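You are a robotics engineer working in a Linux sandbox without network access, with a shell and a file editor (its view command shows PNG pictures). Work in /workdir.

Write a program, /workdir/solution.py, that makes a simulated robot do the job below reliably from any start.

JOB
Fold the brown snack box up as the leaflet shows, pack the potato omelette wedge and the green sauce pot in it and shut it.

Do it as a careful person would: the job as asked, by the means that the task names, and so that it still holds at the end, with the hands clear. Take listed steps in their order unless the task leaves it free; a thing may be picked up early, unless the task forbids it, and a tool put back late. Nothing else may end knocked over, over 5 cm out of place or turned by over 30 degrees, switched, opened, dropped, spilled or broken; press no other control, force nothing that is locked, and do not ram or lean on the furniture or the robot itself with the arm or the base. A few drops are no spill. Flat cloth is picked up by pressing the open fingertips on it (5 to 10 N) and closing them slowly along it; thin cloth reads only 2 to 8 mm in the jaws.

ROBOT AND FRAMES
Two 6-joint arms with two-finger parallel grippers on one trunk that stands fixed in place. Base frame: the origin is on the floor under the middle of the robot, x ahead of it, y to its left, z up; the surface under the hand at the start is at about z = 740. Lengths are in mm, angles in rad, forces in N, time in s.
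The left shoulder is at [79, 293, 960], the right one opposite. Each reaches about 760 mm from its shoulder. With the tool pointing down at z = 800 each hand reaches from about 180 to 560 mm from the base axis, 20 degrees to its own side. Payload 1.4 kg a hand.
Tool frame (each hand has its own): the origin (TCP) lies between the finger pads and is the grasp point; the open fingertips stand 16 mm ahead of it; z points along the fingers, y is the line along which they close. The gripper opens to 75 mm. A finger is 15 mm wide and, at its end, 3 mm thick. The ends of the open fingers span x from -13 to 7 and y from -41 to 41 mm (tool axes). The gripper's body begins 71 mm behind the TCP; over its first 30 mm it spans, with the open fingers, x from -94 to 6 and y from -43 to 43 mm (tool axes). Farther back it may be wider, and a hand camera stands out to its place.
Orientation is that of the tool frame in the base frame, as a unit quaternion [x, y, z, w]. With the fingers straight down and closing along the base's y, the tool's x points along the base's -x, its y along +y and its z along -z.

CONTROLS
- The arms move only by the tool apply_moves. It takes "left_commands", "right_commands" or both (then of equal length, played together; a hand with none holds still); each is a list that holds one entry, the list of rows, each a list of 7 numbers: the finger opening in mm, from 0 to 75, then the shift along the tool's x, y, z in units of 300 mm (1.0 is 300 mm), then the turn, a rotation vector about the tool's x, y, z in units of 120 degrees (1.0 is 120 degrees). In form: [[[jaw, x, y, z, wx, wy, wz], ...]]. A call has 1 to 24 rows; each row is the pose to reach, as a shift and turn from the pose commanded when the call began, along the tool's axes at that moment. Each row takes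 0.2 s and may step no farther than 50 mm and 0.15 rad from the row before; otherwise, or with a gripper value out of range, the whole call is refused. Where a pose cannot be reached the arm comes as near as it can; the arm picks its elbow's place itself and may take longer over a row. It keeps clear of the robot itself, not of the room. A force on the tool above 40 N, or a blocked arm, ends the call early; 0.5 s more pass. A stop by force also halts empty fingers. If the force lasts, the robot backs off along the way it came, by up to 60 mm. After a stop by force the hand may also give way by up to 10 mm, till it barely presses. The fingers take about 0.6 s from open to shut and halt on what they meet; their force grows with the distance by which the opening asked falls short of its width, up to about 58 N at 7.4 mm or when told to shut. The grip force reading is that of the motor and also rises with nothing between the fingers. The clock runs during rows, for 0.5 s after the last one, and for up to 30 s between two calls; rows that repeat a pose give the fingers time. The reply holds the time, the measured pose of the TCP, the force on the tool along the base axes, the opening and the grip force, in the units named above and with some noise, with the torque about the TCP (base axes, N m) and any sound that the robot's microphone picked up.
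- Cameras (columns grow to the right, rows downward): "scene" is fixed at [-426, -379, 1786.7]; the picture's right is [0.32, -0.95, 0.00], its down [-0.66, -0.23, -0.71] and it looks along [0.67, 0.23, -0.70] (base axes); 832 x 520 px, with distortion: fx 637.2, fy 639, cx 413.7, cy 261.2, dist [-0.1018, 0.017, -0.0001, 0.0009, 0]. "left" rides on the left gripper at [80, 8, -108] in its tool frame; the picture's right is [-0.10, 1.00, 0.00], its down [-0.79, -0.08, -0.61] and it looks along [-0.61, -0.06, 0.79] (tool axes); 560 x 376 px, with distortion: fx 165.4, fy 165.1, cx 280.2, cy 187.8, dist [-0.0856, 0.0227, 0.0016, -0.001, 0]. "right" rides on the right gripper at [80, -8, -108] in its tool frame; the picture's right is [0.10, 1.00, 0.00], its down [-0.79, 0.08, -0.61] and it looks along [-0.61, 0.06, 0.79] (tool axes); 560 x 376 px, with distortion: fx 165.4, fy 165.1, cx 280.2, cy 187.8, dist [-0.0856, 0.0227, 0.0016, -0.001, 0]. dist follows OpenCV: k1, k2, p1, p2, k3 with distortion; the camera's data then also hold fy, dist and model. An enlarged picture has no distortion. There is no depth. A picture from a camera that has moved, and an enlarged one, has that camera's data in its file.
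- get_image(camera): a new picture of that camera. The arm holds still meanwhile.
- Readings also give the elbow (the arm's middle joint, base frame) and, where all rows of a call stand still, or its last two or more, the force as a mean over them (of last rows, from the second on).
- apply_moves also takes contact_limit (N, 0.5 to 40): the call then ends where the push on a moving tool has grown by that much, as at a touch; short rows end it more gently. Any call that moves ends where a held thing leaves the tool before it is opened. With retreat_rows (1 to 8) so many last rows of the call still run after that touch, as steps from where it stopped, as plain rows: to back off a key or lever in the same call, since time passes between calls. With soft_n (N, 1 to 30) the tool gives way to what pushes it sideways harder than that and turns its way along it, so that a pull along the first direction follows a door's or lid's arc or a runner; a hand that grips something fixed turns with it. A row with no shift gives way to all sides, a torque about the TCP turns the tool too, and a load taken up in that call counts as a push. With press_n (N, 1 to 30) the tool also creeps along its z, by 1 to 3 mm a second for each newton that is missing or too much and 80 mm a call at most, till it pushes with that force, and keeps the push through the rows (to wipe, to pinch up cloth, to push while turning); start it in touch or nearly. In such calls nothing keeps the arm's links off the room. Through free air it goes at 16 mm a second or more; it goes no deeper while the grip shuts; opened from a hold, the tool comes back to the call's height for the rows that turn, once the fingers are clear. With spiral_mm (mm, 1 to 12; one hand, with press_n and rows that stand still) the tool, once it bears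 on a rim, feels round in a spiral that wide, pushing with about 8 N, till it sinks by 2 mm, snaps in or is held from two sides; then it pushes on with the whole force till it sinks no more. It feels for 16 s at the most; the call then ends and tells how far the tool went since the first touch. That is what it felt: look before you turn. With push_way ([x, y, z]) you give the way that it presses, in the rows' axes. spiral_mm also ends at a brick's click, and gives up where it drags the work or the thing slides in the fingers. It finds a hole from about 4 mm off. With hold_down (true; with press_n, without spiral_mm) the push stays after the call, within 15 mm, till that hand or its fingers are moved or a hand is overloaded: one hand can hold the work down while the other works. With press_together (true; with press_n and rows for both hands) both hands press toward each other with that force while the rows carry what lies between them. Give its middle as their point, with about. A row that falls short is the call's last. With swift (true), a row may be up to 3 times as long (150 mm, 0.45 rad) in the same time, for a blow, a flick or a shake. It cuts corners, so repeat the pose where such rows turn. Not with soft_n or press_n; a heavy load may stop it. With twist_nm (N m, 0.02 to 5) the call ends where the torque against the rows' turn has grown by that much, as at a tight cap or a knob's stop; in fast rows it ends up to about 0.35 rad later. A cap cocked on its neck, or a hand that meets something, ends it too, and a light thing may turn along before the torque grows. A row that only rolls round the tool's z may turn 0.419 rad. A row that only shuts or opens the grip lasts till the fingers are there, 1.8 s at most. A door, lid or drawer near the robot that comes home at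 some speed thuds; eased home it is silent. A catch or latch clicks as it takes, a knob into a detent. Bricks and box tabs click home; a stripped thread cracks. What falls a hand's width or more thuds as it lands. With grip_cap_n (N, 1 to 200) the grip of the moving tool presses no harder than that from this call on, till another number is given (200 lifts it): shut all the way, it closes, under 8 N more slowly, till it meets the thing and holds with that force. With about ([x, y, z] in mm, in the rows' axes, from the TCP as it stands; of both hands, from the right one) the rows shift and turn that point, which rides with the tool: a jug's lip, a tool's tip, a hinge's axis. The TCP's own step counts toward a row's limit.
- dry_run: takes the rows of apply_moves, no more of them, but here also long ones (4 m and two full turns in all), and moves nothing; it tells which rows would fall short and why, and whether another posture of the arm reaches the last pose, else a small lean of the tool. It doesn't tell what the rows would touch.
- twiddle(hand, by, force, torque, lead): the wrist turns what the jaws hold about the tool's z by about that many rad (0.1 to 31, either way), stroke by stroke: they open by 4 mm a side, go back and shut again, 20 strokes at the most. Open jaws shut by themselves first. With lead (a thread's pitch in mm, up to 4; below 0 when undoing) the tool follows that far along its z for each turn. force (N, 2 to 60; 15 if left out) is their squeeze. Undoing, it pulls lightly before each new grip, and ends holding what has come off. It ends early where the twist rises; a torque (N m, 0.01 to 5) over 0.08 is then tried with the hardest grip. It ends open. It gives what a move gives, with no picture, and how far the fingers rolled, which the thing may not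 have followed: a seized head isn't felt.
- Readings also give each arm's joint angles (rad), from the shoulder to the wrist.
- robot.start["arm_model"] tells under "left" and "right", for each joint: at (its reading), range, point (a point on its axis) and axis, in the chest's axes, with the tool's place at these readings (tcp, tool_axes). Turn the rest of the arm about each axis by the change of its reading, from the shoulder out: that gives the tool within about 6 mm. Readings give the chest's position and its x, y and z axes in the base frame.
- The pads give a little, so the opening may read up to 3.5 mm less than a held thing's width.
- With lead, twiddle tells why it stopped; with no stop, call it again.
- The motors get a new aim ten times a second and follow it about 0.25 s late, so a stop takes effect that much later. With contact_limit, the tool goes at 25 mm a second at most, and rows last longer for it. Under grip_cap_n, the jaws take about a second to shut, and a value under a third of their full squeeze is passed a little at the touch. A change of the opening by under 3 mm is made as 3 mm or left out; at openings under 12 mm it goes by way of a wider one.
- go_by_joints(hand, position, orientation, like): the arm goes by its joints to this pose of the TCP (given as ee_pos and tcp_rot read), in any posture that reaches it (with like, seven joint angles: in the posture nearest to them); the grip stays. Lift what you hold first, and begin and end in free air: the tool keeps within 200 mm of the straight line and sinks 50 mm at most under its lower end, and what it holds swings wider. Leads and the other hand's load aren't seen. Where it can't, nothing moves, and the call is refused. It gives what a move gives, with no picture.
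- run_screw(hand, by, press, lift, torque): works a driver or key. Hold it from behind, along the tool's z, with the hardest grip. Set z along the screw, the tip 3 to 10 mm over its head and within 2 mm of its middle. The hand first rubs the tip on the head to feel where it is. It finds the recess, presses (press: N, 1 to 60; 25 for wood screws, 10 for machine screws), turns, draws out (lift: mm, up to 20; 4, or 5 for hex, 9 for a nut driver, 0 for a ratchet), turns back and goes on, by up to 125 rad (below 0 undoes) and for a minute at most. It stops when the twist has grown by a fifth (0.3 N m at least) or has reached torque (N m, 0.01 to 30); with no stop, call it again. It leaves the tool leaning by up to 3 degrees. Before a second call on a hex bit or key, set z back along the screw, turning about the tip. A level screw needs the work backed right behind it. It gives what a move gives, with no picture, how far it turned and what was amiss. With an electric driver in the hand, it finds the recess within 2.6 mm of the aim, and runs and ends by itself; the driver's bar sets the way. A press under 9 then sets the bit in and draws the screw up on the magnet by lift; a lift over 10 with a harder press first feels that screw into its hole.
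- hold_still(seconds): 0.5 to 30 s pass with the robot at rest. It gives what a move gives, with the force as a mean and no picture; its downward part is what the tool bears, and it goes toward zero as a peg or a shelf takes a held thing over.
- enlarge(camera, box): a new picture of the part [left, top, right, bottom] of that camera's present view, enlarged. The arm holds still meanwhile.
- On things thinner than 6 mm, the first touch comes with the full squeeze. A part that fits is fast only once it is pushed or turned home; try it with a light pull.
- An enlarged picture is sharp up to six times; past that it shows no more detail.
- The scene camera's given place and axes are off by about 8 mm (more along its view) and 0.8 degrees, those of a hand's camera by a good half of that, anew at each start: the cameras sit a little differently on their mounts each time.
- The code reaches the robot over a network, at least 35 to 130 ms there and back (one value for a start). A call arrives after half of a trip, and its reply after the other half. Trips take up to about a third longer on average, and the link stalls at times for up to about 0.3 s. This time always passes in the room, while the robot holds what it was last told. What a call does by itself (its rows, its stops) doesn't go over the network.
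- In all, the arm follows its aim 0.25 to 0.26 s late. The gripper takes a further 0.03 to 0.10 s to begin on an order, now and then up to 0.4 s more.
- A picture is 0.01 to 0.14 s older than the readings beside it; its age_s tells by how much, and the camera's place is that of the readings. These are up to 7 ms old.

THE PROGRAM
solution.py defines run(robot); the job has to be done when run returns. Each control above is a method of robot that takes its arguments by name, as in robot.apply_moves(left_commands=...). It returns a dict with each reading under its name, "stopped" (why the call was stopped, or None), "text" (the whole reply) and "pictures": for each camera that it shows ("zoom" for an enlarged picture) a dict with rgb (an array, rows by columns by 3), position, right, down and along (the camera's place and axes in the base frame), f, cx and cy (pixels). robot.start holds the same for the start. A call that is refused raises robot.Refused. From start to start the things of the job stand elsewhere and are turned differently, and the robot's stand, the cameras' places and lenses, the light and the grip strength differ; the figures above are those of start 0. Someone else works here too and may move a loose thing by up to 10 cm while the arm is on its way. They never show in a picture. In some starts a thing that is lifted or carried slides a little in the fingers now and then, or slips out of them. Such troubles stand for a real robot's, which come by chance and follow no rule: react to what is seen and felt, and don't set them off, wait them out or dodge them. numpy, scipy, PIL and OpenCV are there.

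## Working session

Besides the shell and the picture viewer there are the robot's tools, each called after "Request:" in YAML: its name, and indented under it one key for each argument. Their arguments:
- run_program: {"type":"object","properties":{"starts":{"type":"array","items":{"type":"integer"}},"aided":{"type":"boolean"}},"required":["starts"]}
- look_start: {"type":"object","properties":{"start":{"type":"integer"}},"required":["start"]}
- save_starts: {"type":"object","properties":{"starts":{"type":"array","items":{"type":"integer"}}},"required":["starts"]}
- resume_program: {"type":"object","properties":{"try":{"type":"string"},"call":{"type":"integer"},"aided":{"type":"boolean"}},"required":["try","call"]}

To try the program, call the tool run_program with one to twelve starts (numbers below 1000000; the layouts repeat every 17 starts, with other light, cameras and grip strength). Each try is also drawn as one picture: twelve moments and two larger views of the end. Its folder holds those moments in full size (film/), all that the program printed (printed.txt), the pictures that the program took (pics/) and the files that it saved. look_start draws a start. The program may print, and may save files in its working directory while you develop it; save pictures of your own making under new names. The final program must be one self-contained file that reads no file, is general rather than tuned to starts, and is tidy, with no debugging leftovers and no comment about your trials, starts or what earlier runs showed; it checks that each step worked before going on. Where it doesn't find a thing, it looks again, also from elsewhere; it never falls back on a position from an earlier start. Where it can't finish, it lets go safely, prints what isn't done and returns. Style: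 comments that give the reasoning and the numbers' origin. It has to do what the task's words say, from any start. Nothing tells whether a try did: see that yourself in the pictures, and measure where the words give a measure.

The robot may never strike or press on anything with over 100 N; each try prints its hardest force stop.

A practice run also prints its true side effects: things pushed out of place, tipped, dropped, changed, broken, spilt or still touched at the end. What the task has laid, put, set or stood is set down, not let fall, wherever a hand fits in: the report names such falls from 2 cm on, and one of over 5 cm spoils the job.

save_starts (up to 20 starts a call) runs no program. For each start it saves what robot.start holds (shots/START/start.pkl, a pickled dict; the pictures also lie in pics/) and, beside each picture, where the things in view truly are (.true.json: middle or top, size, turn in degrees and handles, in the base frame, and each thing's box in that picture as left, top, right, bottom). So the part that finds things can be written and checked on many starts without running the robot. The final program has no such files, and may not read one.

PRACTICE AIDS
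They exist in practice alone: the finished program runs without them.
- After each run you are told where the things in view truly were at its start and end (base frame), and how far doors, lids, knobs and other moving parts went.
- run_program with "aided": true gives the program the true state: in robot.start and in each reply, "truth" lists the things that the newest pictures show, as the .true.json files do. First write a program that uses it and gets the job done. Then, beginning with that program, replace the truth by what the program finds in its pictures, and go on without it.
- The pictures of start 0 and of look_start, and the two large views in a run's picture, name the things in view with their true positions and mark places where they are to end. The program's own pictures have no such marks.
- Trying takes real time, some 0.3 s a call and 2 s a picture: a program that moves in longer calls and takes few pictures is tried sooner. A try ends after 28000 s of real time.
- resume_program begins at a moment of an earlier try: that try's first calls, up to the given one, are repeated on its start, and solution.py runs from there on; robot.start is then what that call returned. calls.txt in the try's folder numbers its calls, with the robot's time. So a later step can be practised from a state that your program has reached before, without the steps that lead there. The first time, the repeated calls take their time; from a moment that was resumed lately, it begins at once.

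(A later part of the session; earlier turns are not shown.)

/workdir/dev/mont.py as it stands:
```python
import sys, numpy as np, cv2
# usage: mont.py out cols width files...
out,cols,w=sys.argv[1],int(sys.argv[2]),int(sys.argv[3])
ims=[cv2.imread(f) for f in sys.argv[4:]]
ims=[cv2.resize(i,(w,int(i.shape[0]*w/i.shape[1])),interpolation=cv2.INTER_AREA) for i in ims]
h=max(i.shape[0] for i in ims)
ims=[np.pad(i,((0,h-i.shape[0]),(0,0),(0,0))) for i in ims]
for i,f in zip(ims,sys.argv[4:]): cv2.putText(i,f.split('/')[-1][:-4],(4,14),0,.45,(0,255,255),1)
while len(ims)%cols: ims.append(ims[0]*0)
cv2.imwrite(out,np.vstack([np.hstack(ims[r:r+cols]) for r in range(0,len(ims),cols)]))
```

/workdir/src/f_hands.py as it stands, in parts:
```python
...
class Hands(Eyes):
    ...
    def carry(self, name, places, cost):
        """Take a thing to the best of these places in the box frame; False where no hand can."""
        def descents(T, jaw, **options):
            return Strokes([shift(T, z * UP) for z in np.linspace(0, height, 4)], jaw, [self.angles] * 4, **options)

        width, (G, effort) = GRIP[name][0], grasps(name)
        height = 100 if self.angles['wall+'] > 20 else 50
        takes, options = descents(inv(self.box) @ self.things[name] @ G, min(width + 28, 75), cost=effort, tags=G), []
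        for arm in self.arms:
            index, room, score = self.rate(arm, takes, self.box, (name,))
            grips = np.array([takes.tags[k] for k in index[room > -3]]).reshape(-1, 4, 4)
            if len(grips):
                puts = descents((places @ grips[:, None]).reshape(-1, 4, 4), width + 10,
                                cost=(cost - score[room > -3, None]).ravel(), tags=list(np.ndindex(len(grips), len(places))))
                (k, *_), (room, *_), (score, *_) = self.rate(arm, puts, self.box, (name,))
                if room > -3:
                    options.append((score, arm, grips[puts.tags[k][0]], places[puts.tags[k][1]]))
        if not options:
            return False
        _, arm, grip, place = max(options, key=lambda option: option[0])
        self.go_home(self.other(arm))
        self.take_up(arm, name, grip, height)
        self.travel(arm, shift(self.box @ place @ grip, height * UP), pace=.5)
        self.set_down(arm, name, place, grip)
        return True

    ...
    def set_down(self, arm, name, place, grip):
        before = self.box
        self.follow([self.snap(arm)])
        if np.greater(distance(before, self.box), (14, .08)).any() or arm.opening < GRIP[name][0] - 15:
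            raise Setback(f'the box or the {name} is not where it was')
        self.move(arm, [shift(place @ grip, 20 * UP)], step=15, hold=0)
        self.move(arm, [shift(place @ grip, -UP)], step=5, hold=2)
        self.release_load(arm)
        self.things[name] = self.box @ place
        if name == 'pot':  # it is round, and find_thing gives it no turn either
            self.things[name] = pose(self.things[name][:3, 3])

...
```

Request:
run_program:
  starts: [18,19,20,38,24,26,44,28,31,49]
  aided: true

```text
start 18: the program ran to its end; ended at 1173 s after 465 calls; force stops 0; side effects: none; picture: runs/062_start18/film.png
truly, at the start (base frame, mm): brown snack box middle [312.0, -105.0, 741.0], turned 111.0 degrees; potato omelette wedge middle [568.0, 39.0, 752.0], turned 44.0 degrees; brown snack box inside top [311.0, -106.0, 742.0], turned 111.0 degrees; green sauce pot middle [449.0, 63.0, 752.0], turned -67.0 degrees; brown snack box right ear middle [355.0, 31.0, 741.0], turned to -0.0 degrees (shut 90.0, open 0.0); brown snack box right side wall middle [272.0, -1.0, 741.0], turned to -0.0 degrees (shut 90.0, open 0.0); brown snack box left side wall middle [353.0, -210.0, 741.0], turned to -0.0 degrees (shut 90.0, open 0.0); brown snack box back wall middle [226.0, -139.0, 741.0], turned to -0.0 degrees (shut 90.0, open 0.0); brown snack box lid middle [142.0, -171.0, 741.0], turned to -0.0 degrees (shut 90.0, open 0.0); brown snack box left ear middle [436.0, -177.0, 741.0], turned to -0.0 degrees (shut 90.0, open 0.0); brown snack box front wall middle [399.0, -71.0, 741.0], turned to -0.0 degrees (shut 90.0, open 0.0); brown snack box wall top middle [430.0, -59.0, 741.0], turned to -0.0 degrees (shut 90.0, open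 0.0); brown snack box inner wall middle [461.0, -48.0, 741.0], turned to -0.0 degrees (shut 90.0, open 0.0); leaflet middle [477.0, -430.0, 873.0], turned -138.0 degrees
truly, at the end (base frame, mm): leaflet middle [477.0, -430.0, 873.0], turned -138.0 degrees; brown snack box back wall middle [382.0, -72.0, 772.0], turned to 91.1 degrees (shut 90.0, open 0.0); brown snack box wall top middle [430.0, 39.0, 803.0], turned to 85.9 degrees (shut 90.0, open 0.0); brown snack box lid middle [406.0, -18.0, 800.0], turned to 92.2 degrees (shut 90.0, open 0.0); brown snack box right side wall middle [333.0, 16.0, 772.0], turned to 91.2 degrees (shut 90.0, open 0.0); brown snack box front wall middle [431.0, 41.0, 772.0], turned to 89.6 degrees (shut 90.0, open 0.0); brown snack box inner wall middle [429.0, 37.0, 773.0], turned to 93.4 degrees (shut 90.0, open 0.0); brown snack box left side wall middle [481.0, -48.0, 772.0], turned to 89.9 degrees (shut 90.0, open 0.0)
truly, parts that move: brown snack box right ear turns from 90 (shut) to 0 (open) degrees: -0 at the start, -29 to 161.9 on the way, 89.6 at the end; brown snack box right side wall turns from 90 (shut) to 0 (open) degrees: -0 at the start, -0 to 153.7 on the way, 91.2 at the end; brown snack box left side wall turns from 90 (shut) to 0 (open) degrees: -0 at the start, -0 to 156.6 on the way, 89.9 at the end; brown snack box back wall turns from 90 (shut) to 0 (open) degrees: -0 at the start, -0.6 to 91.4 on the way, 91.1 at the end; brown snack box lid turns from 90 (shut) to 0 (open) degrees: -0 at the start, -29.8 to 92.2 on the way, 92.2 at the end; brown snack box left ear turns from 90 (shut) to 0 (open) degrees: -0 at the start, -41.9 to 155.5 on the way, 89.6 at the end; brown snack box front wall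 turns from 90 (shut) to 0 (open) degrees: -0 at the start, -0.1 to 90.5 on the way, 89.6 at the end; brown snack box wall top turns from 90 (shut) to 0 (open) degrees: -0 at the start, -0 to 91.4 on the way, 85.9 at the end
raise_lid: the right hand has no room
Done.
t1173 n465 prepare,Lwall+,Lwall+,Fwall+,Linner,Lwall-,Lwall-,Fwall-,ear+,ear-,F_front,Lflap,Lflap,Fflap,raise_lid,!,raise_lid,packpot,packwedge,lower_lid,tuck_flap,press_lid,None,None

start 19: the program ran to its end; ended at 1127 s after 471 calls; force stops 0; side effects: none; picture: runs/062_start19/film.png
truly, at the start (base frame, mm): brown snack box middle [471.0, -155.0, 741.0], turned -172.0 degrees; potato omelette wedge middle [572.0, 141.0, 752.0], turned 125.0 degrees; brown snack box inside top [471.0, -156.0, 742.0], turned -172.0 degrees; green sauce pot middle [442.0, 67.0, 752.0], turned 43.0 degrees; brown snack box right side wall middle [360.0, -170.0, 741.0], turned to -0.0 degrees (shut 90.0, open 0.0); brown snack box right ear middle [348.0, -82.0, 741.0], turned to -0.0 degrees (shut 90.0, open 0.0); brown snack box back wall middle [484.0, -247.0, 741.0], turned to -0.0 degrees (shut 90.0, open 0.0); brown snack box front wall middle [458.0, -62.0, 741.0], turned to -0.0 degrees (shut 90.0, open 0.0); brown snack box wall top middle [454.0, -29.0, 741.0], turned to -0.0 degrees (shut 90.0, open 0.0); brown snack box inner wall middle [449.0, 3.0, 741.0], turned to -0.0 degrees (shut 90.0, open 0.0); brown snack box lid middle [496.0, -336.0, 741.0], turned to -0.0 degrees (shut 90.0, open 0.0); brown snack box left side wall middle [582.0, -139.0, 741.0], turned to -0.0 degrees (shut 90.0, open 0.0); raw quail middle [471.0, 728.0, 771.0], turned -87.0 degrees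; brown snack box left ear middle [569.0, -51.0, 741.0], turned to -0.0 degrees (shut 90.0, open 0.0); brown snack box lid flap middle [507.0, -420.0, 741.0], turned to 0.0 degrees (shut 90.0, open 0.0); wooden spit handle middle [580.0, 720.0, 753.0], turned -90.0 degrees
truly, at the end (base frame, mm): brown snack box middle [444.0, -36.0, 741.0], turned 166.0 degrees; green sauce pot middle [406.0, -35.0, 754.0], turned -137.0 degrees; brown snack box back wall middle [429.0, -96.0, 772.0], turned to 91.2 degrees (shut 90.0, open 0.0); brown snack box lid middle [443.0, -38.0, 804.0], turned to 88.1 degrees (shut 90.0, open 0.0); brown snack box right side wall middle [366.0, -17.0, 772.0], turned to 90.2 degrees (shut 90.0, open 0.0); brown snack box wall top middle [459.0, 22.0, 803.0], turned to 87.3 degrees (shut 90.0, open 0.0); brown snack box front wall middle [459.0, 24.0, 772.0], turned to 89.5 degrees (shut 90.0, open 0.0); brown snack box lid flap middle [456.0, 13.0, 778.0], turned to 103.3 degrees (shut 90.0, open 0.0); brown snack box left side wall middle [523.0, -56.0, 772.0], turned to 90.0 degrees (shut 90.0, open 0.0)
truly, parts that move: brown snack box right side wall turns from 90 (shut) to 0 (open) degrees: -0 at the start, -0 to 154.3 on the way, 90.2 at the end; brown snack box right ear turns from 90 (shut) to 0 (open) degrees: -0 at the start, -31.6 to 161.5 on the way, 89.6 at the end; brown snack box back wall turns from 90 (shut) to 0 (open) degrees: -0 at the start, -0.6 to 91.4 on the way, 91.2 at the end; brown snack box front wall turns from 90 (shut) to 0 (open) degrees: -0 at the start, -0.1 to 90.5 on the way, 89.5 at the end; brown snack box wall top turns from 90 (shut) to 0 (open) degrees: -0 at the start, -0.3 to 91.2 on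 the way, 87.3 at the end; brown snack box inner wall turns from 90 (shut) to 0 (open) degrees: -0 at the start, -0.1 to 140.8 on the way, 92.1 at the end; brown snack box lid turns from 90 (shut) to 0 (open) degrees: -0 at the start, -29.2 to 88.1 on the way, 88.1 at the end; brown snack box left side wall turns from 90 (shut) to 0 (open) degrees: -0 at the start, -0 to 155.5 on the way, 90 at the end
pack wedge: a move fell short (stopped in row 8 (left hand): the held thing left the tool)
Done.
t1127 n471 prepare,Lwall-,Fwall-,Linner,Lwall+,Fwall+,ear+,ear-,F_front,Lflap,Fflap,raise_lid,packpot,packwedge,!,packwedge,lower_lid,tuck_flap,press_lid,None,None

start 20: the program ran to its end; ended at 1311 s after 605 calls; force stops 0; side effects: sb tortilla broken; picture: runs/062_start20/film.png
truly, at the start (base frame, mm): brown snack box middle [331.0, -57.0, 741.0], turned 120.0 degrees; potato omelette wedge middle [563.0, -10.0, 752.0], turned 91.0 degrees; brown snack box inside top [330.0, -58.0, 742.0], turned 120.0 degrees; green sauce pot middle [393.0, 93.0, 754.0], turned 102.0 degrees; brown snack box left side wall middle [386.0, -155.0, 741.0], turned to -0.0 degrees (shut 90.0, open 0.0); brown snack box left ear middle [463.0, -110.0, 741.0], turned to -0.0 degrees (shut 90.0, open 0.0); brown snack box back wall middle [250.0, -103.0, 741.0], turned to -0.0 degrees (shut 90.0, open 0.0); brown snack box front wall middle [412.0, -11.0, 741.0], turned to -0.0 degrees (shut 90.0, open 0.0); brown snack box right ear middle [353.0, 84.0, 741.0], turned to -0.0 degrees (shut 90.0, open 0.0); brown snack box right side wall middle [276.0, 40.0, 741.0], turned to -0.0 degrees (shut 90.0, open 0.0); brown snack box wall top middle [441.0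, 5.0, 741.0], turned to 0.0 degrees (shut 90.0, open 0.0); brown snack box lid middle [172.0, -147.0, 741.0], turned to 0.0 degrees (shut 90.0, open 0.0); brown snack box inner wall middle [470.0, 21.0, 741.0], turned to 0.0 degrees (shut 90.0, open 0.0); brown snack box lid flap middle [98.0, -189.0, 741.0], turned to 0.0 degrees (shut 90.0, open 0.0); leaflet middle [472.0, -460.0, 873.0], turned -135.0 degrees
truly, at the end (base frame, mm): brown snack box middle [369.0, -40.0, 741.0], turned 157.0 degrees; leaflet middle [472.0, -460.0, 873.0], turned -135.0 degrees; brown snack box back wall middle [345.0, -96.0, 772.0], turned to 91.1 degrees (shut 90.0, open 0.0); brown snack box lid middle [368.0, -42.0, 803.0], turned to 88.4 degrees (shut 90.0, open 0.0); brown snack box left side wall middle [444.0, -72.0, 772.0], turned to 89.7 degrees (shut 90.0, open 0.0); brown snack box wall top middle [393.0, 15.0, 803.0], turned to 85.1 degrees (shut 90.0, open 0.0); brown snack box right side wall middle [295.0, -8.0, 772.0], turned to 89.9 degrees (shut 90.0, open 0.0); brown snack box front wall middle [394.0, 17.0, 772.0], turned to 89.6 degrees (shut 90.0, open 0.0); brown snack box inner wall middle [392.0, 13.0, 773.0], turned to 94.2 degrees (shut 90.0, open 0.0); brown snack box lid flap middle [389.0, 6.0, 778.0], turned to 102.8 degrees (shut 90.0, open 0.0)
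truly, parts that move: brown snack box left side wall turns from 90 (shut) to 0 (open) degrees: -0 at the start, -0 to 156.9 on the way, 89.7 at the end; brown snack box left ear turns from 90 (shut) to 0 (open) degrees: -0 at the start, -42.6 to 157.8 on the way, 89.6 at the end; brown snack box back wall turns from 90 (shut) to 0 (open) degrees: -0 at the start, -0.4 to 91.5 on the way, 91.1 at the end; brown snack box front wall turns from 90 (shut) to 0 (open) degrees: -0 at the start, -0.1 to 90.5 on the way, 89.6 at the end; brown snack box right ear turns from 90 (shut) to 0 (open) degrees: -0 at the start, -36.2 to 163.7 on the way, 89.6 at the end; brown snack box right side wall turns from 90 (shut) to 0 (open) degrees: -0 at the start, -0 to 155.3 on the way, 89.9 at the end; brown snack box wall top turns from 90 (shut) to 0 (open) degrees: 0 at the start, 0 to 89 on the way, 85.1 at the end; brown snack box lid turns from 90 (shut) to 0 (open) degrees: 0 at the start, -29.8 to 88.4 on the way, 88.4 at the end
lift inner: a move fell short (stopped in row 8 (left hand): the held thing left the tool)
lift inner: a move fell short (stopped in row 5 (left hand): the held thing left the tool)
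lift inner: a move fell short (stopped in row 4 (left hand): the held thing left the tool)
lift inner: a move fell short (stopped in row 6 (left hand): the held thing left the tool)
lift inner: a move fell short (stopped in row 6 (left hand): the held thing left the tool)
lift inner: a move fell short (stopped in row 6 (left hand): the held thing left the tool)
pack wedge: a move fell short (stopped in row 6 (left hand): the held thing left the tool)
Done.
t1311 n605 prepare,Lwall+,Fwall+,Linner,!,Linner,!,Linner,!,Linner,!,Linner,!,Linner,!,Linner,Lwall-,Fwall-,ear+,ear-,F_front,Lflap,Fflap,raise_lid,packpot,packwedge,!,packwedge,lower_lid,tuck_flap,press_lid,None,None

start 38: the program ran to its end; ended at 1250 s after 545 calls; force stops 1, the hardest at 40 N; side effects: sb tortilla broken; sb tortilla was dropped, not set down; potato omelette wedge was let fall 8 cm into its place; picture: runs/062_start38/film.png
truly, at the start (base frame, mm): brown snack box middle [399.0, -251.0, 741.0], turned 132.0 degrees; potato omelette wedge middle [595.0, -5.0, 752.0], turned -109.0 degrees; brown snack box inside top [398.0, -251.0, 742.0], turned 132.0 degrees; green sauce pot middle [416.0, 73.0, 752.0], turned 107.0 degrees; brown snack box lid flap middle [200.0, -429.0, 741.0], turned to 0.0 degrees (shut 90.0, open 0.0); brown snack box lid middle [263.0, -372.0, 741.0], turned to -0.0 degrees (shut 90.0, open 0.0); brown snack box back wall middle [330.0, -313.0, 741.0], turned to -0.0 degrees (shut 90.0, open 0.0); brown snack box left side wall middle [474.0, -334.0, 741.0], turned to -0.0 degrees (shut 90.0, open 0.0); leaflet middle [626.0, -415.0, 873.0], turned -136.0 degrees
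truly, at the end (base frame, mm): brown snack box middle [382.0, -50.0, 741.0], turned 163.0 degrees; brown snack box back wall middle [364.0, -108.0, 772.0], turned to 91.2 degrees (shut 90.0, open 0.0); brown snack box lid middle [382.0, -52.0, 799.0], turned to 92.6 degrees (shut 90.0, open 0.0); brown snack box right side wall middle [305.0, -26.0, 772.0], turned to 90.0 degrees (shut 90.0, open 0.0); brown snack box left side wall middle [460.0, -74.0, 772.0], turned to 89.8 degrees (shut 90.0, open 0.0); brown snack box wall top middle [400.0, 8.0, 803.0], turned to 90.7 degrees (shut 90.0, open 0.0); leaflet middle [626.0, -415.0, 873.0], turned -136.0 degrees; brown snack box front wall middle [401.0, 10.0, 772.0], turned to 89.6 degrees (shut 90.0, open 0.0); brown snack box inner wall middle [400.0, 5.0, 772.0], turned to 88.7 degrees (shut 90.0, open 0.0)
truly, parts that move: brown snack box lid flap turns from 90 (shut) to 0 (open) degrees: 0 at the start, 0 to 172 on the way, 101.5 at the end; brown snack box lid turns from 90 (shut) to 0 (open) degrees: -0 at the start, -29.6 to 92.6 on the way, 92.6 at the end; brown snack box back wall turns from 90 (shut) to 0 (open) degrees: -0 at the start, -0.4 to 91.4 on the way, 91.2 at the end; brown snack box left side wall turns from 90 (shut) to 0 (open) degrees: -0 at the start, -0 to 156.9 on the way, 89.8 at the end; brown snack box right side wall turns from 90 (shut) to 0 (open) degrees: -0 at the start, -0 to 151.4 on the way, 90 at the end; brown snack box front wall turns from 90 (shut) to 0 (open) degrees: -0 at the start, -0.1 to 90.5 on the way, 89.6 at the end; brown snack box right ear turns from 90 (shut) to 0 (open) degrees: -0 at the start, -24.1 to 161.8 on the way, 89.6 at the end; brown snack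 box wall top turns from 90 (shut) to 0 (open) degrees: -0 at the start, -0.4 to 93.9 on the way, 90.7 at the end
lift wall-: a move fell short (stopped in row 14 (right hand): the force on the tool passed its limit at 40 N (the readings are from after the stop))
lift wall+: a move fell short (stopped in row 3 (right hand): the held thing left the tool)
pack wedge: a move fell short (stopped in row 6 (left hand): the held thing left the tool)
pack wedge: a move fell short (stopped in row 4 (left hand): the held thing left the tool)
Done.
t1250 n545 prepare,Lwall-,!,Lwall-,Fwall-,Linner,Linner,Lwall+,!,Lwall+,Lwall+,Fwall+,ear+,ear-,F_front,Lflap,Fflap,Fflap,raise_lid,packpot,packwedge,!,packwedge,!,packwedge,lower_lid,tuck_flap,press_lid,None,None

start 24: the program ran to its end; ended at 1187 s after 504 calls; force stops 0; side effects: none; picture: runs/062_start24/film.png
truly, at the start (base frame, mm): brown snack box middle [402.0, -202.0, 741.0], turned 162.0 degrees; potato omelette wedge middle [491.0, 206.0, 752.0], turned 57.0 degrees; brown snack box inside top [402.0, -203.0, 742.0], turned 162.0 degrees; green sauce pot middle [445.0, 81.0, 752.0], turned 163.0 degrees; brown snack box right side wall middle [296.0, -166.0, 741.0], turned to -0.0 degrees (shut 90.0, open 0.0); brown snack box right ear middle [324.0, -82.0, 741.0], turned to -0.0 degrees (shut 90.0, open 0.0); brown snack box back wall middle [373.0, -290.0, 741.0], turned to -0.0 degrees (shut 90.0, open 0.0); brown snack box front wall middle [431.0, -113.0, 741.0], turned to -0.0 degrees (shut 90.0, open 0.0); brown snack box wall top middle [442.0, -82.0, 741.0], turned to -0.0 degrees (shut 90.0, open 0.0); raw quail middle [371.0, 728.0, 771.0], turned -87.0 degrees;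 brown snack box inner wall middle [452.0, -50.0, 741.0], turned to -0.0 degrees (shut 90.0, open 0.0); brown snack box lid middle [344.0, -375.0, 741.0], turned to -0.0 degrees (shut 90.0, open 0.0); wooden spit handle middle [480.0, 720.0, 753.0], turned -90.0 degrees; brown snack box left side wall middle [508.0, -237.0, 741.0], turned to -0.0 degrees (shut 90.0, open 0.0); brown snack box left ear middle [536.0, -152.0, 741.0], turned to -0.0 degrees (shut 90.0, open 0.0); brown snack box lid flap middle [318.0, -456.0, 741.0], turned to 0.0 degrees (shut 90.0, open 0.0)
truly, at the end (base frame, mm): brown snack box middle [404.0, -51.0, 741.0], turned 155.0 degrees; green sauce pot middle [363.0, -34.0, 754.0], turned -180.0 degrees; brown snack box back wall middle [378.0, -107.0, 772.0], turned to 91.0 degrees (shut 90.0, open 0.0); brown snack box lid middle [403.0, -53.0, 802.0], turned to 89.5 degrees (shut 90.0, open 0.0); brown snack box left side wall middle [477.0, -86.0, 772.0], turned to 89.9 degrees (shut 90.0, open 0.0); brown snack box right side wall middle [330.0, -17.0, 772.0], turned to 89.8 degrees (shut 90.0, open 0.0); brown snack box wall top middle [429.0, 3.0, 803.0], turned to 91.4 degrees (shut 90.0, open 0.0); brown snack box front wall middle [430.0, 5.0, 772.0], turned to 89.6 degrees (shut 90.0, open 0.0); brown snack box inner wall middle [428.0, 1.0, 772.0], turned to 87.9 degrees (shut 90.0, open 0.0)
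truly, parts that move: brown snack box right side wall turns from 90 (shut) to 0 (open) degrees: -0 at the start, -0 to 153.3 on the way, 89.8 at the end; brown snack box right ear turns from 90 (shut) to 0 (open) degrees: -0 at the start, -27.5 to 162.9 on the way, 89.6 at the end; brown snack box back wall turns from 90 (shut) to 0 (open) degrees: -0 at the start, -0.3 to 91.5 on the way, 91 at the end; brown snack box front wall turns from 90 (shut) to 0 (open) degrees: -0 at the start, -0.1 to 90.5 on the way, 89.6 at the end; brown snack box wall top turns from 90 (shut) to 0 (open) degrees: -0 at the start, -0 to 95.4 on the way, 91.4 at the end; brown snack box inner wall turns from 90 (shut) to 0 (open) degrees: -0 at the start, -0.4 to 140.9 on the way, 87.9 at the end; brown snack box lid turns from 90 (shut) to 0 (open) degrees: -0 at the start, -28.6 to 89.5 on the way, 89.5 at the end; brown snack box left side wall turns from 90 (shut) to 0 (open) degrees: -0 at the start, -0.1 to 161 on the way, 89.9 at the end
pack wedge: a move fell short (stopped in row 8 (left hand): the held thing left the tool)
Done.
t1187 n504 prepare,Lwall+,Lwall+,Fwall+,Linner,Linner,Lwall-,Lwall-,Fwall-,ear+,ear-,F_front,Lflap,Lflap,Fflap,Lflap,Fflap,raise_lid,packpot,packwedge,!,packwedge,lower_lid,tuck_flap,press_lid,None,None

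start 26: the program ran to its end; ended at 1036 s after 415 calls; force stops 0; side effects: none; picture: runs/062_start26/film.png
truly, at the start (base frame, mm): brown snack box middle [354.0, -129.0, 741.0], turned 170.0 degrees; potato omelette wedge middle [604.0, 15.0, 752.0], turned -131.0 degrees; brown snack box inside top [354.0, -130.0, 742.0], turned 170.0 degrees; green sauce pot middle [493.0, 136.0, 752.0], turned -4.0 degrees; brown snack box back wall middle [339.0, -221.0, 741.0], turned to -0.0 degrees (shut 90.0, open 0.0); brown snack box left side wall middle [465.0, -148.0, 741.0], turned to -0.0 degrees (shut 90.0, open 0.0); brown snack box right side wall middle [244.0, -110.0, 741.0], turned to -0.0 degrees (shut 90.0, open 0.0); brown snack box lid middle [324.0, -309.0, 741.0], turned to -0.0 degrees (shut 90.0, open 0.0); brown snack box front wall middle [370.0, -37.0, 741.0], turned to -0.0 degrees (shut 90.0, open 0.0); brown snack box left ear middle [479.0, -60.0, 741.0], turned to -0.0 degrees (shut 90.0, open 0.0); brown snack box wall top middle [376.0, -4.0, 741.0], turned to -0.0 degrees (shut 90.0, open 0.0); leaflet middle [588.0, -264.0, 873.0], turned -125.0 degrees; brown snack box right ear middle [259.0, -23.0, 741.0], turned to -0.0 degrees (shut 90.0, open 0.0); brown snack box inner wall middle [381.0, 28.0, 741.0], turned to -0.0 degrees (shut 90.0, open 0.0); brown snack box lid flap middle [310.0, -393.0, 741.0], turned to 0.0 degrees (shut 90.0, open 0.0)
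truly, at the end (base frame, mm): brown snack box middle [290.0, 12.0, 741.0], turned 170.0 degrees; brown snack box inside top [290.0, 11.0, 742.0], turned 170.0 degrees; brown snack box wall top middle [301.0, 71.0, 803.0], turned to 84.6 degrees (shut 90.0, open 0.0); brown snack box right ear middle [250.0, 80.0, 772.0], turned to 89.6 degrees (shut 90.0, open 0.0); brown snack box front wall middle [302.0, 73.0, 772.0], turned to 89.6 degrees (shut 90.0, open 0.0); leaflet middle [588.0, -264.0, 873.0], turned -125.0 degrees; brown snack box inner wall middle [301.0, 68.0, 773.0], turned to 94.8 degrees (shut 90.0, open 0.0); brown snack box lid flap middle [299.0, 59.0, 769.0], turned to 102.8 degrees (shut 90.0, open 0.0); brown snack box back wall middle [279.0, -49.0, 772.0], turned to 91.2 degrees (shut 90.0, open 0.0); brown snack box lid middle [290.0, 10.0, 799.0], turned to 92.8 degrees (shut 90.0, open 0.0); brown snack box right side wall middle [210.0, 26.0, 772.0], turned to 89.4 degrees (shut 90.0, open 0.0); brown snack box left side wall middle [370.0, -3.0, 772.0], turned to 89.5 degrees (shut 90.0, open 0.0)
truly, parts that move: brown snack box back wall turns from 90 (shut) to 0 (open) degrees: -0 at the start, -0.5 to 91.5 on the way, 91.2 at the end; brown snack box left side wall turns from 90 (shut) to 0 (open) degrees: -0 at the start, -0 to 156.8 on the way, 89.5 at the end; brown snack box right side wall turns from 90 (shut) to 0 (open) degrees: -0 at the start, -0 to 154.4 on the way, 89.4 at the end; brown snack box lid turns from 90 (shut) to 0 (open) degrees: -0 at the start, -28 to 92.8 on the way, 92.8 at the end; brown snack box front wall turns from 90 (shut) to 0 (open) degrees: -0 at the start, -0.6 to 90.5 on the way, 89.6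 at the end; brown snack box left ear turns from 90 (shut) to 0 (open) degrees: -0 at the start, -42.2 to 157.8 on the way, 89.6 at the end; brown snack box wall top turns from 90 (shut) to 0 (open) degrees: -0 at the start, -1.4 to 89.2 on the way, 84.6 at the end; brown snack box right ear turns from 90 (shut) to 0 (open) degrees: -0 at the start, -31.9 to 163.8 on the way, 89.6 at the end
Done.
t1036 n415 prepare,Lwall+,Fwall+,Linner,Linner,Lwall-,Fwall-,ear+,ear-,F_front,Lflap,Fflap,raise_lid,packpot,packwedge,lower_lid,tuck_flap,press_lid,None,None

start 44: the program ran to its end; ended at 540 s after 198 calls; force stops 0; side effects: none; picture: runs/062_start44/film.png
truly, at the start (base frame, mm): brown snack box middle [429.0, -144.0, 741.0], turned 150.0 degrees; potato omelette wedge middle [667.0, 98.0, 752.0], turned 39.0 degrees; brown snack box inside top [428.0, -145.0, 742.0], turned 150.0 degrees; green sauce pot middle [485.0, 135.0, 752.0], turned -53.0 degrees; brown snack box lid flap middle [297.0, -377.0, 741.0], turned to 0.0 degrees (shut 90.0, open 0.0); brown snack box right ear middle [375.0, -11.0, 741.0], turned to -0.0 degrees (shut 90.0, open 0.0); brown snack box lid middle [339.0, -303.0, 741.0], turned to -0.0 degrees (shut 90.0, open 0.0); brown snack box inner wall middle [507.0, -5.0, 741.0], turned to -0.0 degrees (shut 90.0, open 0.0); brown snack box wall top middle [491.0, -33.0, 741.0], turned to -0.0 degrees (shut 90.0, open 0.0); brown snack box front wall middle [475.0, -62.0, 741.0], turned to -0.0 degrees (shut 90.0, open 0.0); brown snack box right side wall middle [331.0, -88.0, 741.0], turned to -0.0 degrees (shut 90.0, open 0.0); brown snack box back wall middle [383.0, -225.0, 741.0], turned to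 -0.0 degrees (shut 90.0, open 0.0); brown snack box left ear middle [570.0, -121.0, 741.0], turned to -0.0 degrees (shut 90.0, open 0.0); brown snack box left side wall middle [526.0, -199.0, 741.0], turned to -0.0 degrees (shut 90.0, open 0.0)
truly, at the end (base frame, mm): brown snack box middle [417.0, -156.0, 741.0], turned 151.0 degrees; potato omelette wedge middle [667.0, 98.0, 752.0], turned 39.0 degrees; brown snack box inside top [417.0, -157.0, 742.0], turned 151.0 degrees; green sauce pot middle [485.0, 135.0, 752.0], turned -53.0 degrees; brown snack box lid middle [328.0, -315.0, 741.0], turned to 0.0 degrees (shut 90.0, open 0.0); brown snack box lid flap middle [287.0, -390.0, 741.0], turned to -0.0 degrees (shut 90.0, open 0.0); brown snack box back wall middle [372.0, -237.0, 741.0], turned to -0.0 degrees (shut 90.0, open 0.0); brown snack box left side wall middle [486.0, -194.0, 772.0], turned to 93.2 degrees (shut 90.0, open 0.0); brown snack box right side wall middle [319.0, -101.0, 741.0], turned to 0.0 degrees (shut 90.0, open 0.0); brown snack box left ear middle [539.0, -125.0, 772.0], turned to -24.1 degrees (shut 90.0, open 0.0); brown snack box front wall middle [463.0, -74.0, 741.0], turned to 0.0 degrees (shut 90.0, open 0.0); brown snack box right ear middle [363.0, -24.0, 741.0], turned to 0.3 degrees (shut 90.0, open 0.0)
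truly, parts that move: brown snack box lid flap turns from 90 (shut) to 0 (open) degrees: 0 at the start, 0 to 0 on the way, -0 at the end; brown snack box right ear turns from 90 (shut) to 0 (open) degrees: -0 at the start, -0 to 0.3 on the way, 0.3 at the end; brown snack box lid turns from 90 (shut) to 0 (open) degrees: -0 at the start, -0 to -0 on the way, 0 at the end; brown snack box inner wall turns from 90 (shut) to 0 (open) degrees: -0 at the start, -0.3 to 0.3 on the way, -0.3 at the end; brown snack box wall top turns from 90 (shut) to 0 (open) degrees: -0 at the start, -0.2 to 0.6 on the way, 0.5 at the end; brown snack box front wall turns from 90 (shut) to 0 (open) degrees: -0 at the start, -0 to -0 on the way, 0 at the end; brown snack box right side wall turns from 90 (shut) to 0 (open) degrees: -0 at the start, -0 to -0 on the way, 0 at the end; brown snack box back wall turns from 90 (shut) to 0 (open) degrees: -0 at the start, -0 to -0 on the way, -0 at the end
Not done: the box is not folded up, the pot is not packed, the wedge is not packed, the lid is not shut
t540 n198 prepare,Lwall+,Fwall+,Linner,Linner,Linner,Linner,Linner,Linner,Linner,Linner

start 28: the program ran to its end; ended at 1153 s after 461 calls; force stops 0; side effects: none; picture: runs/062_start28/film.png
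truly, at the start (base frame, mm): brown snack box middle [351.0, -175.0, 741.0], turned 151.0 degrees; potato omelette wedge middle [581.0, -121.0, 752.0], turned 85.0 degrees; brown snack box inside top [350.0, -176.0, 742.0], turned 151.0 degrees; green sauce pot middle [357.0, 27.0, 754.0], turned -16.0 degrees; brown snack box back wall middle [305.0, -257.0, 741.0], turned to 0.0 degrees (shut 90.0, open 0.0); brown snack box lid middle [261.0, -335.0, 741.0], turned to 0.0 degrees (shut 90.0, open 0.0); brown snack box right side wall middle [253.0, -120.0, 741.0], turned to 0.0 degrees (shut 90.0, open 0.0); leaflet middle [431.0, -473.0, 873.0], turned -146.0 degrees; brown snack box left side wall middle [448.0, -231.0, 741.0], turned to -0.0 degrees (shut 90.0, open 0.0); brown snack box lid flap middle [219.0, -409.0, 741.0], turned to 0.0 degrees (shut 90.0, open 0.0); brown snack box front wall middle [397.0, -94.0, 741.0], turned to -0.0 degrees (shut 90.0, open 0.0); brown snack box right ear middle [297.0, -43.0, 741.0], turned to -0.0 degrees (shut 90.0, open 0.0); brown snack box left ear middle [492.0, -153.0, 741.0], turned to -0.0 degrees (shut 90.0, open 0.0); brown snack box wall top middle [413.0, -65.0, 741.0], turned to -0.0 degrees (shut 90.0, open 0.0); brown snack box inner wall middle [429.0, -36.0, 741.0], turned to -0.0 degrees (shut 90.0, open 0.0)
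truly, at the end (base frame, mm): brown snack box middle [404.0, -52.0, 741.0], turned 158.0 degrees; green sauce pot middle [370.0, -42.0, 754.0], turned -145.0 degrees; leaflet middle [431.0, -473.0, 873.0], turned -146.0 degrees; brown snack box back wall middle [381.0, -109.0, 772.0], turned to 91.1 degrees (shut 90.0, open 0.0); brown snack box lid middle [403.0, -55.0, 799.0], turned to 92.9 degrees (shut 90.0, open 0.0); brown snack box right side wall middle [329.0, -22.0, 772.0], turned to 89.8 degrees (shut 90.0, open 0.0); brown snack box left side wall middle [479.0, -83.0, 772.0], turned to 89.8 degrees (shut 90.0, open 0.0); brown snack box wall top middle [427.0, 3.0, 803.0], turned to 94.0 degrees (shut 90.0, open 0.0); brown snack box lid flap middle [422.0, -8.0, 769.0], turned to 102.6 degrees (shut 90.0, open 0.0); brown snack box inner wall middle [425.0, 1.0, 772.0], turned to 85.4 degrees (shut 90.0, open 0.0); brown snack box front wall middle [427.0, 5.0, 772.0], turned to 89.6 degrees (shut 90.0, open 0.0)
truly, parts that move: brown snack box back wall turns from 90 (shut) to 0 (open) degrees: 0 at the start, -0.6 to 91.5 on the way, 91.1 at the end; brown snack box lid turns from 90 (shut) to 0 (open) degrees: 0 at the start, -28.8 to 92.9 on the way, 92.9 at the end; brown snack box right side wall turns from 90 (shut) to 0 (open) degrees: 0 at the start, 0 to 155.5 on the way, 89.8 at the end; brown snack box left side wall turns from 90 (shut) to 0 (open) degrees: -0 at the start, -0.1 to 158.9 on the way, 89.8 at the end; brown snack box lid flap turns from 90 (shut) to 0 (open) degrees: 0 at the start, 0 to 172 on the way, 102.6 at the end; brown snack box front wall turns from 90 (shut) to 0 (open) degrees: -0 at the start, -0.1 to 90.4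 on the way, 89.6 at the end; brown snack box right ear turns from 90 (shut) to 0 (open) degrees: -0 at the start, -37 to 161.1 on the way, 89.6 at the end; brown snack box left ear turns from 90 (shut) to 0 (open) degrees: -0 at the start, -51.2 to 153.1 on the way, 89.6 at the end
Done.
t1153 n461 prepare,Lwall+,Lwall+,Lwall+,Lwall+,Fwall+,Linner,Linner,Lwall-,Lwall-,Fwall-,ear+,ear-,F_front,Lflap,Fflap,raise_lid,packpot,packwedge,lower_lid,tuck_flap,press_lid,None,None

start 31: the program ran to its end; ended at 1110 s after 434 calls; force stops 0; side effects: none; picture: runs/062_start31/film.png
truly, at the start (base frame, mm): brown snack box middle [407.0, -210.0, 741.0], turned 145.0 degrees; potato omelette wedge middle [576.0, 107.0, 752.0], turned 57.0 degrees; brown snack box inside top [406.0, -211.0, 742.0], turned 145.0 degrees; green sauce pot middle [399.0, 167.0, 752.0], turned -35.0 degrees; raw quail middle [320.0, 678.0, 771.0], turned -87.0 degrees; wooden spit handle middle [430.0, 670.0, 753.0], turned -90.0 degrees; brown snack box lid flap middle [252.0, -429.0, 741.0], turned to 0.0 degrees (shut 90.0, open 0.0); brown snack box lid middle [301.0, -360.0, 741.0], turned to 0.0 degrees (shut 90.0, open 0.0); brown snack box back wall middle [353.0, -287.0, 741.0], turned to -0.0 degrees (shut 90.0, open 0.0); raw quail middle [320.0, 804.0, 771.0], turned -95.0 degrees; steel quail tray middle [320.0, 805.0, 747.0], turned -90.0 degrees; brown snack box left side wall middle [498.0, -275.0, 741.0], turned to -0.0 degrees (shut 90.0, open 0.0); brown snack box right side wall middle [315.0, -146.0, 741.0], turned to -0.0 degrees (shut 90.0, open 0.0)
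truly, at the end (base frame, mm): brown snack box middle [379.0, -23.0, 741.0], turned 155.0 degrees; brown snack box back wall middle [353.0, -79.0, 772.0], turned to 91.1 degrees (shut 90.0, open 0.0); brown snack box lid middle [378.0, -25.0, 801.0], turned to 90.4 degrees (shut 90.0, open 0.0); brown snack box wall top middle [405.0, 31.0, 803.0], turned to 85.9 degrees (shut 90.0, open 0.0); brown snack box left side wall middle [453.0, -58.0, 772.0], turned to 89.7 degrees (shut 90.0, open 0.0); brown snack box front wall middle [406.0, 33.0, 772.0], turned to 89.6 degrees (shut 90.0, open 0.0); brown snack box inner wall middle [404.0, 29.0, 773.0], turned to 93.4 degrees (shut 90.0, open 0.0); brown snack box right side wall middle [306.0, 12.0, 772.0], turned to 89.7 degrees (shut 90.0, open 0.0)
truly, parts that move: brown snack box lid flap turns from 90 (shut) to 0 (open) degrees: 0 at the start, 0 to 172 on the way, 102.8 at the end; brown snack box lid turns from 90 (shut) to 0 (open) degrees: 0 at the start, -28.8 to 90.4 on the way, 90.4 at the end; brown snack box back wall turns from 90 (shut) to 0 (open) degrees: -0 at the start, -0.5 to 91.5 on the way, 91.1 at the end; brown snack box left side wall turns from 90 (shut) to 0 (open) degrees: -0 at the start, -0 to 158 on the way, 89.7 at the end; brown snack box right side wall turns from 90 (shut) to 0 (open) degrees: -0 at the start, -0 to 153.9 on the way, 89.7 at the end; brown snack box front wall turns from 90 (shut) to 0 (open) degrees: -0 at the start, -0.2 to 90.5 on the way, 89.6 at the end; brown snack box right ear turns from 90 (shut) to 0 (open) degrees: -0 at the start, -29.5 to 161.9 on the way, 89.6 at the end; brown snack box wall top turns from 90 (shut) to 0 (open) degrees: -0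 at the start, -0.2 to 89.7 on the way, 85.9 at the end
Done.
t1110 n434 prepare,Lwall+,Fwall+,Linner,Linner,Linner,Lwall-,Fwall-,ear+,ear-,F_front,Lflap,Fflap,raise_lid,packpot,packwedge,lower_lid,tuck_flap,press_lid,None,None

start 49: the program ran to its end; ended at 953 s after 398 calls; force stops 0; side effects: none; picture: runs/062_start49/film.png
truly, at the start (base frame, mm): brown snack box middle [378.0, -58.0, 741.0], turned 154.0 degrees; potato omelette wedge middle [494.0, 197.0, 752.0], turned 100.0 degrees; brown snack box inside top [377.0, -59.0, 742.0], turned 154.0 degrees; green sauce pot middle [610.0, -80.0, 752.0], turned 157.0 degrees; brown snack box back wall middle [336.0, -142.0, 741.0], turned to -0.0 degrees (shut 90.0, open 0.0); brown snack box right side wall middle [277.0, -9.0, 741.0], turned to -0.0 degrees (shut 90.0, open 0.0); brown snack box lid middle [297.0, -222.0, 741.0], turned to -0.0 degrees (shut 90.0, open 0.0); brown snack box front wall middle [419.0, 25.0, 741.0], turned to -0.0 degrees (shut 90.0, open 0.0); brown snack box left side wall middle [478.0, -108.0, 741.0], turned to -0.0 degrees (shut 90.0, open 0.0); brown snack box right ear middle [317.0, 71.0, 741.0], turned to -0.0 degrees (shut 90.0, open 0.0); brown snack box wall top middle [434.0, 55.0, 741.0], turned to -0.0 degrees (shut 90.0, open 0.0); brown snack box lid flap middle [259.0, -298.0, 741.0], turned to 0.0 degrees (shut 90.0, open 0.0); brown snack box left ear middle [517.0, -28.0, 741.0], turned to -0.0 degrees (shut 90.0, open 0.0); brown snack box inner wall middle [448.0, 85.0, 741.0], turned to -0.0 degrees (shut 90.0, open 0.0); leaflet middle [475.0, -439.0, 873.0], turned -132.0 degrees
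truly, at the end (base frame, mm): brown snack box middle [283.0, -36.0, 741.0], turned 175.0 degrees; brown snack box inside top [283.0, -37.0, 742.0], turned 175.0 degrees; leaflet middle [475.0, -439.0, 873.0], turned -132.0 degrees; brown snack box back wall middle [278.0, -98.0, 772.0], turned to 91.1 degrees (shut 90.0, open 0.0); brown snack box lid middle [283.0, -39.0, 799.0], turned to 93.0 degrees (shut 90.0, open 0.0); brown snack box wall top middle [289.0, 24.0, 803.0], turned to 83.8 degrees (shut 90.0, open 0.0); brown snack box left side wall middle [364.0, -44.0, 772.0], turned to 89.7 degrees (shut 90.0, open 0.0); brown snack box front wall middle [289.0, 26.0, 772.0], turned to 89.6 degrees (shut 90.0, open 0.0); brown snack box inner wall middle [289.0, 21.0, 773.0], turned to 95.5 degrees (shut 90.0, open 0.0); brown snack box right ear middle [237.0, 28.0, 772.0], turned to 89.9 degrees (shut 90.0, open 0.0); brown snack box right side wall middle [202.0, -29.0, 772.0], turned to 88.9 degrees (shut 90.0, open 0.0); brown snack box lid flap middle [288.0, 11.0, 769.0], turned to 103.0 degrees (shut 90.0, open 0.0)
truly, parts that move: brown snack box back wall turns from 90 (shut) to 0 (open) degrees: -0 at the start, -0.2 to 91.5 on the way, 91.1 at the end; brown snack box right side wall turns from 90 (shut) to 0 (open) degrees: -0 at the start, -0 to 154.1 on the way, 88.9 at the end; brown snack box lid turns from 90 (shut) to 0 (open) degrees: -0 at the start, -29.6 to 93 on the way, 93 at the end; brown snack box front wall turns from 90 (shut) to 0 (open) degrees: -0 at the start, -0.1 to 90.4 on the way, 89.6 at the end; brown snack box left side wall turns from 90 (shut) to 0 (open) degrees: -0 at the start, -0 to 160.3 on the way, 89.7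 at the end; brown snack box right ear turns from 90 (shut) to 0 (open) degrees: -0 at the start, -30.7 to 161.6 on the way, 89.9 at the end; brown snack box wall top turns from 90 (shut) to 0 (open) degrees: -0 at the start, -0.2 to 88.9 on the way, 83.8 at the end; brown snack box lid flap turns from 90 (shut) to 0 (open) degrees: 0 at the start, 0 to 172 on the way, 103 at the end
Done.
t953 n398 prepare,Lwall+,Fwall+,Linner,Lwall-,Fwall-,ear+,ear-,F_front,Lflap,Fflap,raise_lid,packpot,packpot,packwedge,lower_lid,tuck_flap,press_lid,None,None
```

```bash
cd /workdir
for s in 19 20 38 24 18 26 28 31 49; do echo "--- $s"; awk '/^== .*pack wedge/{p=1} /^== .*lower_lid/{p=0} p' runs/062_start$s/log.txt | grep -E 'take_up|set_down|release|!|wedge 0' | grep -v 'jaw 62' | sed 's/  */ /g; s/\. / /g; s/\.]/]/g; s/\[ /[/g; s/ | .*//; s/(array(//; s/; the comm.*//; s/stopped in //; s/take_up/T/; s/set_down/S/; s/release_load/R/' | tr '\n' ';' | cut -c1-$( [ $s = 20 -o $s = 38 ] && echo 1500 || echo 520); echo; done
```

```text
--- 19
 370 wedge 0.83 [567 144.5 123 ] [572., 141., 752]), 125); 372 wedge 0.83 [564 147.5 126 ] [572., 141., 752]), 125); 374 T l [-59 254 8] err [-1 -1 -1] jaw 42; 375 T l [-59 254 7] err [-1 -1 -1] jaw 39; 376 T l [-64 253 16] err [-5 -2 -9] jaw 36; ! 377 row 8 (left hand): the held thing left the tool; 396 wedge 0.58 [572 152 96] [576., 153., 752]), 99); 398 wedge 0.83 [575 158 99] [576., 153., 752]), 99); 400 wedge 0.84 [575 161 99] [576., 153., 752]), 99); 402 T l [-67 266 9] err [-1 0 1] jaw 42; 403 T l [-66 266 9

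--- 20
 515 wedge 0.86 [628 172 180] [626., 180., 752]), -179); 517 wedge 0.82 [628 172 180] [626., 180., 752]), -179); 519 T l [178 308 7] err [-2 -0 -1] jaw 42; 520 T l [179 307 7] err [-2 -0 -1] jaw 31; ! 521 row 6 (left hand): the held thing left the tool; 540 wedge 0.48 [616 172 180] [620., 180., 752]), -180); 542 wedge 0.78 [620.5 172 180 ] [620., 180., 752]), -180); 544 wedge 0.74 [620.5 173.5 180 ] [620., 180., 752]), -180); 546 T l [172 310 7] err [-1 2 -1] jaw 42; 547 T l [172 310 6] err [-0 2 -2] jaw 27; 548 T l [167 310 15] err [-6 1 -9] jaw 27; 549 T l [169 311 100] err [-3 2 -8] jaw 27; 552 S l [36 -23 28] err [-4 1 -2] jaw 27; 553 S l [36 -23 6] err [-4 1 -2] jaw 27; 554 R l [37 -24 7] err [-2 1 -2] jaw 37; 555 R l [40 -23 107] err [1 1 -1] jaw 37; 558 wedge 0.81 [403.7 -72.7 84 ] [393., -76., 754]), 84);

--- 38
 442 wedge 0.87 [503.5 149.5 -141 ] [516., 156., 752]), -143); 444 wedge 0.78 [503.5 149.5 -141 ] [516., 156., 752]), -143); 446 T l [57 248 4] err [-3 -0 -2] jaw 42; 447 T l [57 247 4] err [-3 -1 -2] jaw 36; ! 448 row 6 (left hand): the held thing left the tool; 467 wedge 0.51 [496 140 -141] [510., 147., 752]), -140); 469 wedge 0.84 [499 140 -138] [510., 147., 752]), -140); 471 wedge 0.68 [497.5 140 -138 ] [510., 147., 752]), -140); 473 T l [54 237 6] err [-2 -2 -1] jaw 42; 474 T l [54 237 5] err [-2 -2 -2] jaw 35; 475 T l [54 237 19] err [-2 -2 -4] jaw 35; 476 T l [54 239 102] err [-2 0 -5] jaw 35; ! 480 row 4 (left hand): the held thing left the tool; 500 wedge 0.59 [408 -52 75] [406., -59., 754]), 70);

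--- 24
 418 wedge 0.83 [481.5 212 57 ] [491., 206., 752]), 57); 420 wedge 0.67 [480 210.5 57 ] [491., 206., 752]), 57); 422 T l [-14 273 5] err [-3 -0 -1] jaw 42; 423 T l [-14 273 4] err [-3 -1 -3] jaw 31; 424 T l [-12 273 19] err [-1 -0 -4] jaw 31; ! 425 row 8 (left hand): the held thing left the tool; 444 wedge 0.63 [444 188 33] [452., 186., 752]), 35); 446 wedge 0.82 [444 189.5 36 ] [452., 186., 752]), 35); 448 wedge 0.69 [442.5 191 33 ] [452., 186., 752]), 35); 450 T l [-46 248 6] err [-3 1 -1] jaw 42; 451 T l [-45 24

--- 18
 404 wedge 0.87 [628.5 -103 45 ] [636., -106., 752]), 47); 406 wedge 0.25 None [636., -106., 752]), 47); 408 T r [242 -5 6] err [-1 -1 -1] jaw 42; 409 T r [242 -5 6] err [-1 -1 -2] jaw 31; 410 T r [240 -8 15] err [-3 -4 -8] jaw 31; 411 T r [240 -7 99] err [-2 -3 -9] jaw 31; 415 S r [33 -5 28] err [-4 -2 -1] jaw 31; 416 S r [34 -3 7] err [-4 -0 -0] jaw 31; 417 R r [34 -3 7] err [-4 -1 -0] jaw 41; 418 R r [37 -2 106] err [-1 -0 -2] jaw 41; 421 wedge 0.66 [433.2 -39.1 -33 ] [438., -33., 754]), -33);

--- 26
 353 wedge 0.87 [600 2.5 -132 ] [604., 15., 752]), -131); 355 wedge 0.23 None [604., 15., 752]), -131); 357 T r [312 60 8] err [-3 -1 -0] jaw 42; 358 T r [313 59 7] err [-2 -2 -1] jaw 37; 359 T r [310 58 13] err [-5 -3 -11] jaw 37; 360 T r [312 58 98] err [-3 -2 -10] jaw 37; 364 S r [7 18 26] err [-1 -2 -3] jaw 37; 365 S r [7 18 8] err [-1 -1 -1] jaw 37; 366 R r [6 19 7] err [-2 -1 -2] jaw 46; 367 R r [8 19 107] err [0 -0 -1] jaw 47; 371 wedge 0.51 [317.1 6.2 -42 ] [308., 17., 754]), -37);

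--- 28
 403 wedge 0.86 [575 -113.5 87 ] [581., -121., 752]), 85); 405 wedge 0.81 [575 -115 87] [581., -121., 752]), 85); 407 T r [185 -8 5] err [-2 -1 -2] jaw 42; 408 T r [184 -9 3] err [-3 -2 -4] jaw 30; 409 T r [186 -9 17] err [-1 -2 -6] jaw 30; 410 T r [188 -8 106] err [1 -0 -0] jaw 30; 414 S r [31 -3 26] err [-4 -0 -2] jaw 30; 415 S r [31 -2 5] err [-4 0 -2] jaw 30; 416 R r [31 -3 4] err [-4 -1 -3] jaw 40; 417 R r [34 -3 105] err [-1 -1 -3] jaw 40; 420 wedge 0.73 [436.2 -74.3 -39 ] [437., -70., 754]), -39);

--- 31
 373 wedge 0.85 [571 112 57] [576., 107., 752]), 57); 375 wedge 0.83 [571 110.5 57 ] [576., 107., 752]), 57); 377 T r [139 193 6] err [1 -1 -2] jaw 42; 378 T r [139 193 5] err [1 -2 -3] jaw 28; 379 T r [137 189 12] err [-2 -5 -12] jaw 28; 380 T r [137 192 99] err [-1 -3 -9] jaw 28; 384 S r [37 -1 26] err [-4 -3 -3] jaw 28; 385 S r [38 -1 6] err [-3 -2 -3] jaw 28; 386 R r [38 -1 6] err [-3 -2 -3] jaw 38; 387 R r [41 1 108] err [0 -1 -1] jaw 38; 390 wedge 0.70 [411.8 -44.6 -24 ] [416., -43., 754]), -20);

--- 49
 340 wedge 0.77 [500.5 207 99 ] [494., 197., 752]), 100); 342 wedge 0.75 [499 207 99] [494., 197., 752]), 100); 344 T l [176 247 6] err [-1 1 -0] jaw 42; 345 T l [176 247 6] err [-1 1 -0] jaw 36; 346 T l [176 247 19] err [-2 1 -4] jaw 36; 347 T l [176 248 104] err [-2 1 -3] jaw 36; 350 S l [-39 -2 26] err [-5 3 -2] jaw 36; 351 S l [-37 -2 6] err [-3 3 -1] jaw 36; 352 R l [-37 -3 6] err [-3 2 -1] jaw 46; 353 R l [-33 -4 107] err [1 1 -1] jaw 46; 355 wedge 0.75 [255.9 -15 84 ] [245., -23., 754]), 84);
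```

```bash
cd /workdir; grep -n "def restart" -A10 src/b_arm.py; ls runs/062_start38/pics | grep png | tail -42 | tr '\n' ' ' | cut -c1-500; echo; sed -n '446,450p;474,481p' runs/062_start38/calls.txt | cut -c1-220; cat mont.py | head -20
```

```text
46:    def restart(self):
47-        """Go on from where the arm is."""
48-        self.command, self.q_aim, self.aim = self.reading, self.q.copy(), self.tips()
49-        self.push, self.anchored = np.zeros(3), False
50-
51-    def nominal(self, q):
52-        """The fingertips' pose and the joints' points and axes, as the robot reckons them."""
53-        R, t, points, axes_now = np.eye(3), np.zeros(3), np.empty((6, 3)), np.empty((6, 3))
54-        for i in range(6):
55-            points[i], axes_now[i] = R @ self.points[i] + t, R @ self.axes[i]
56-            R = R @ rot(self.axes[i] * (q[i] - self.q0[i]))
432_right.png 435_left.png 439_right.png 444_right.png 447_right.png 450_right.png 456_right.png 459_right.png 461_right.png 472_right.png 474_right.png 477_left.png 479_left.png 487_left.png 493_left.png 495_left.png 497_left.png 507_left.png 509_left.png 511_left.png 515_right.png 517_right.png 519_right.png 523_left.png 525_left.png 533_left.png 541_left.png 543_left.png 545_left.png 549_right.png 551_right.png 553_right.png 557_left.png 560_right.png 568_right.png 571_left.png 573_left.png 5

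446 1048.2 s apply_moves
447 1051.4 s apply_moves
448 1053.5 s apply_moves
449 1055.3 s apply_moves
450 1056.7 s apply_moves
474 1091.5 s apply_moves
475 1093.7 s apply_moves
476 1095.9 s apply_moves
477 1100.7 s apply_moves
478 1105.1 s apply_moves
479 1105.2 s get_image
480 1108.1 s apply_moves
481 1109.6 s apply_movescat: mont.py: No such file or directory
```

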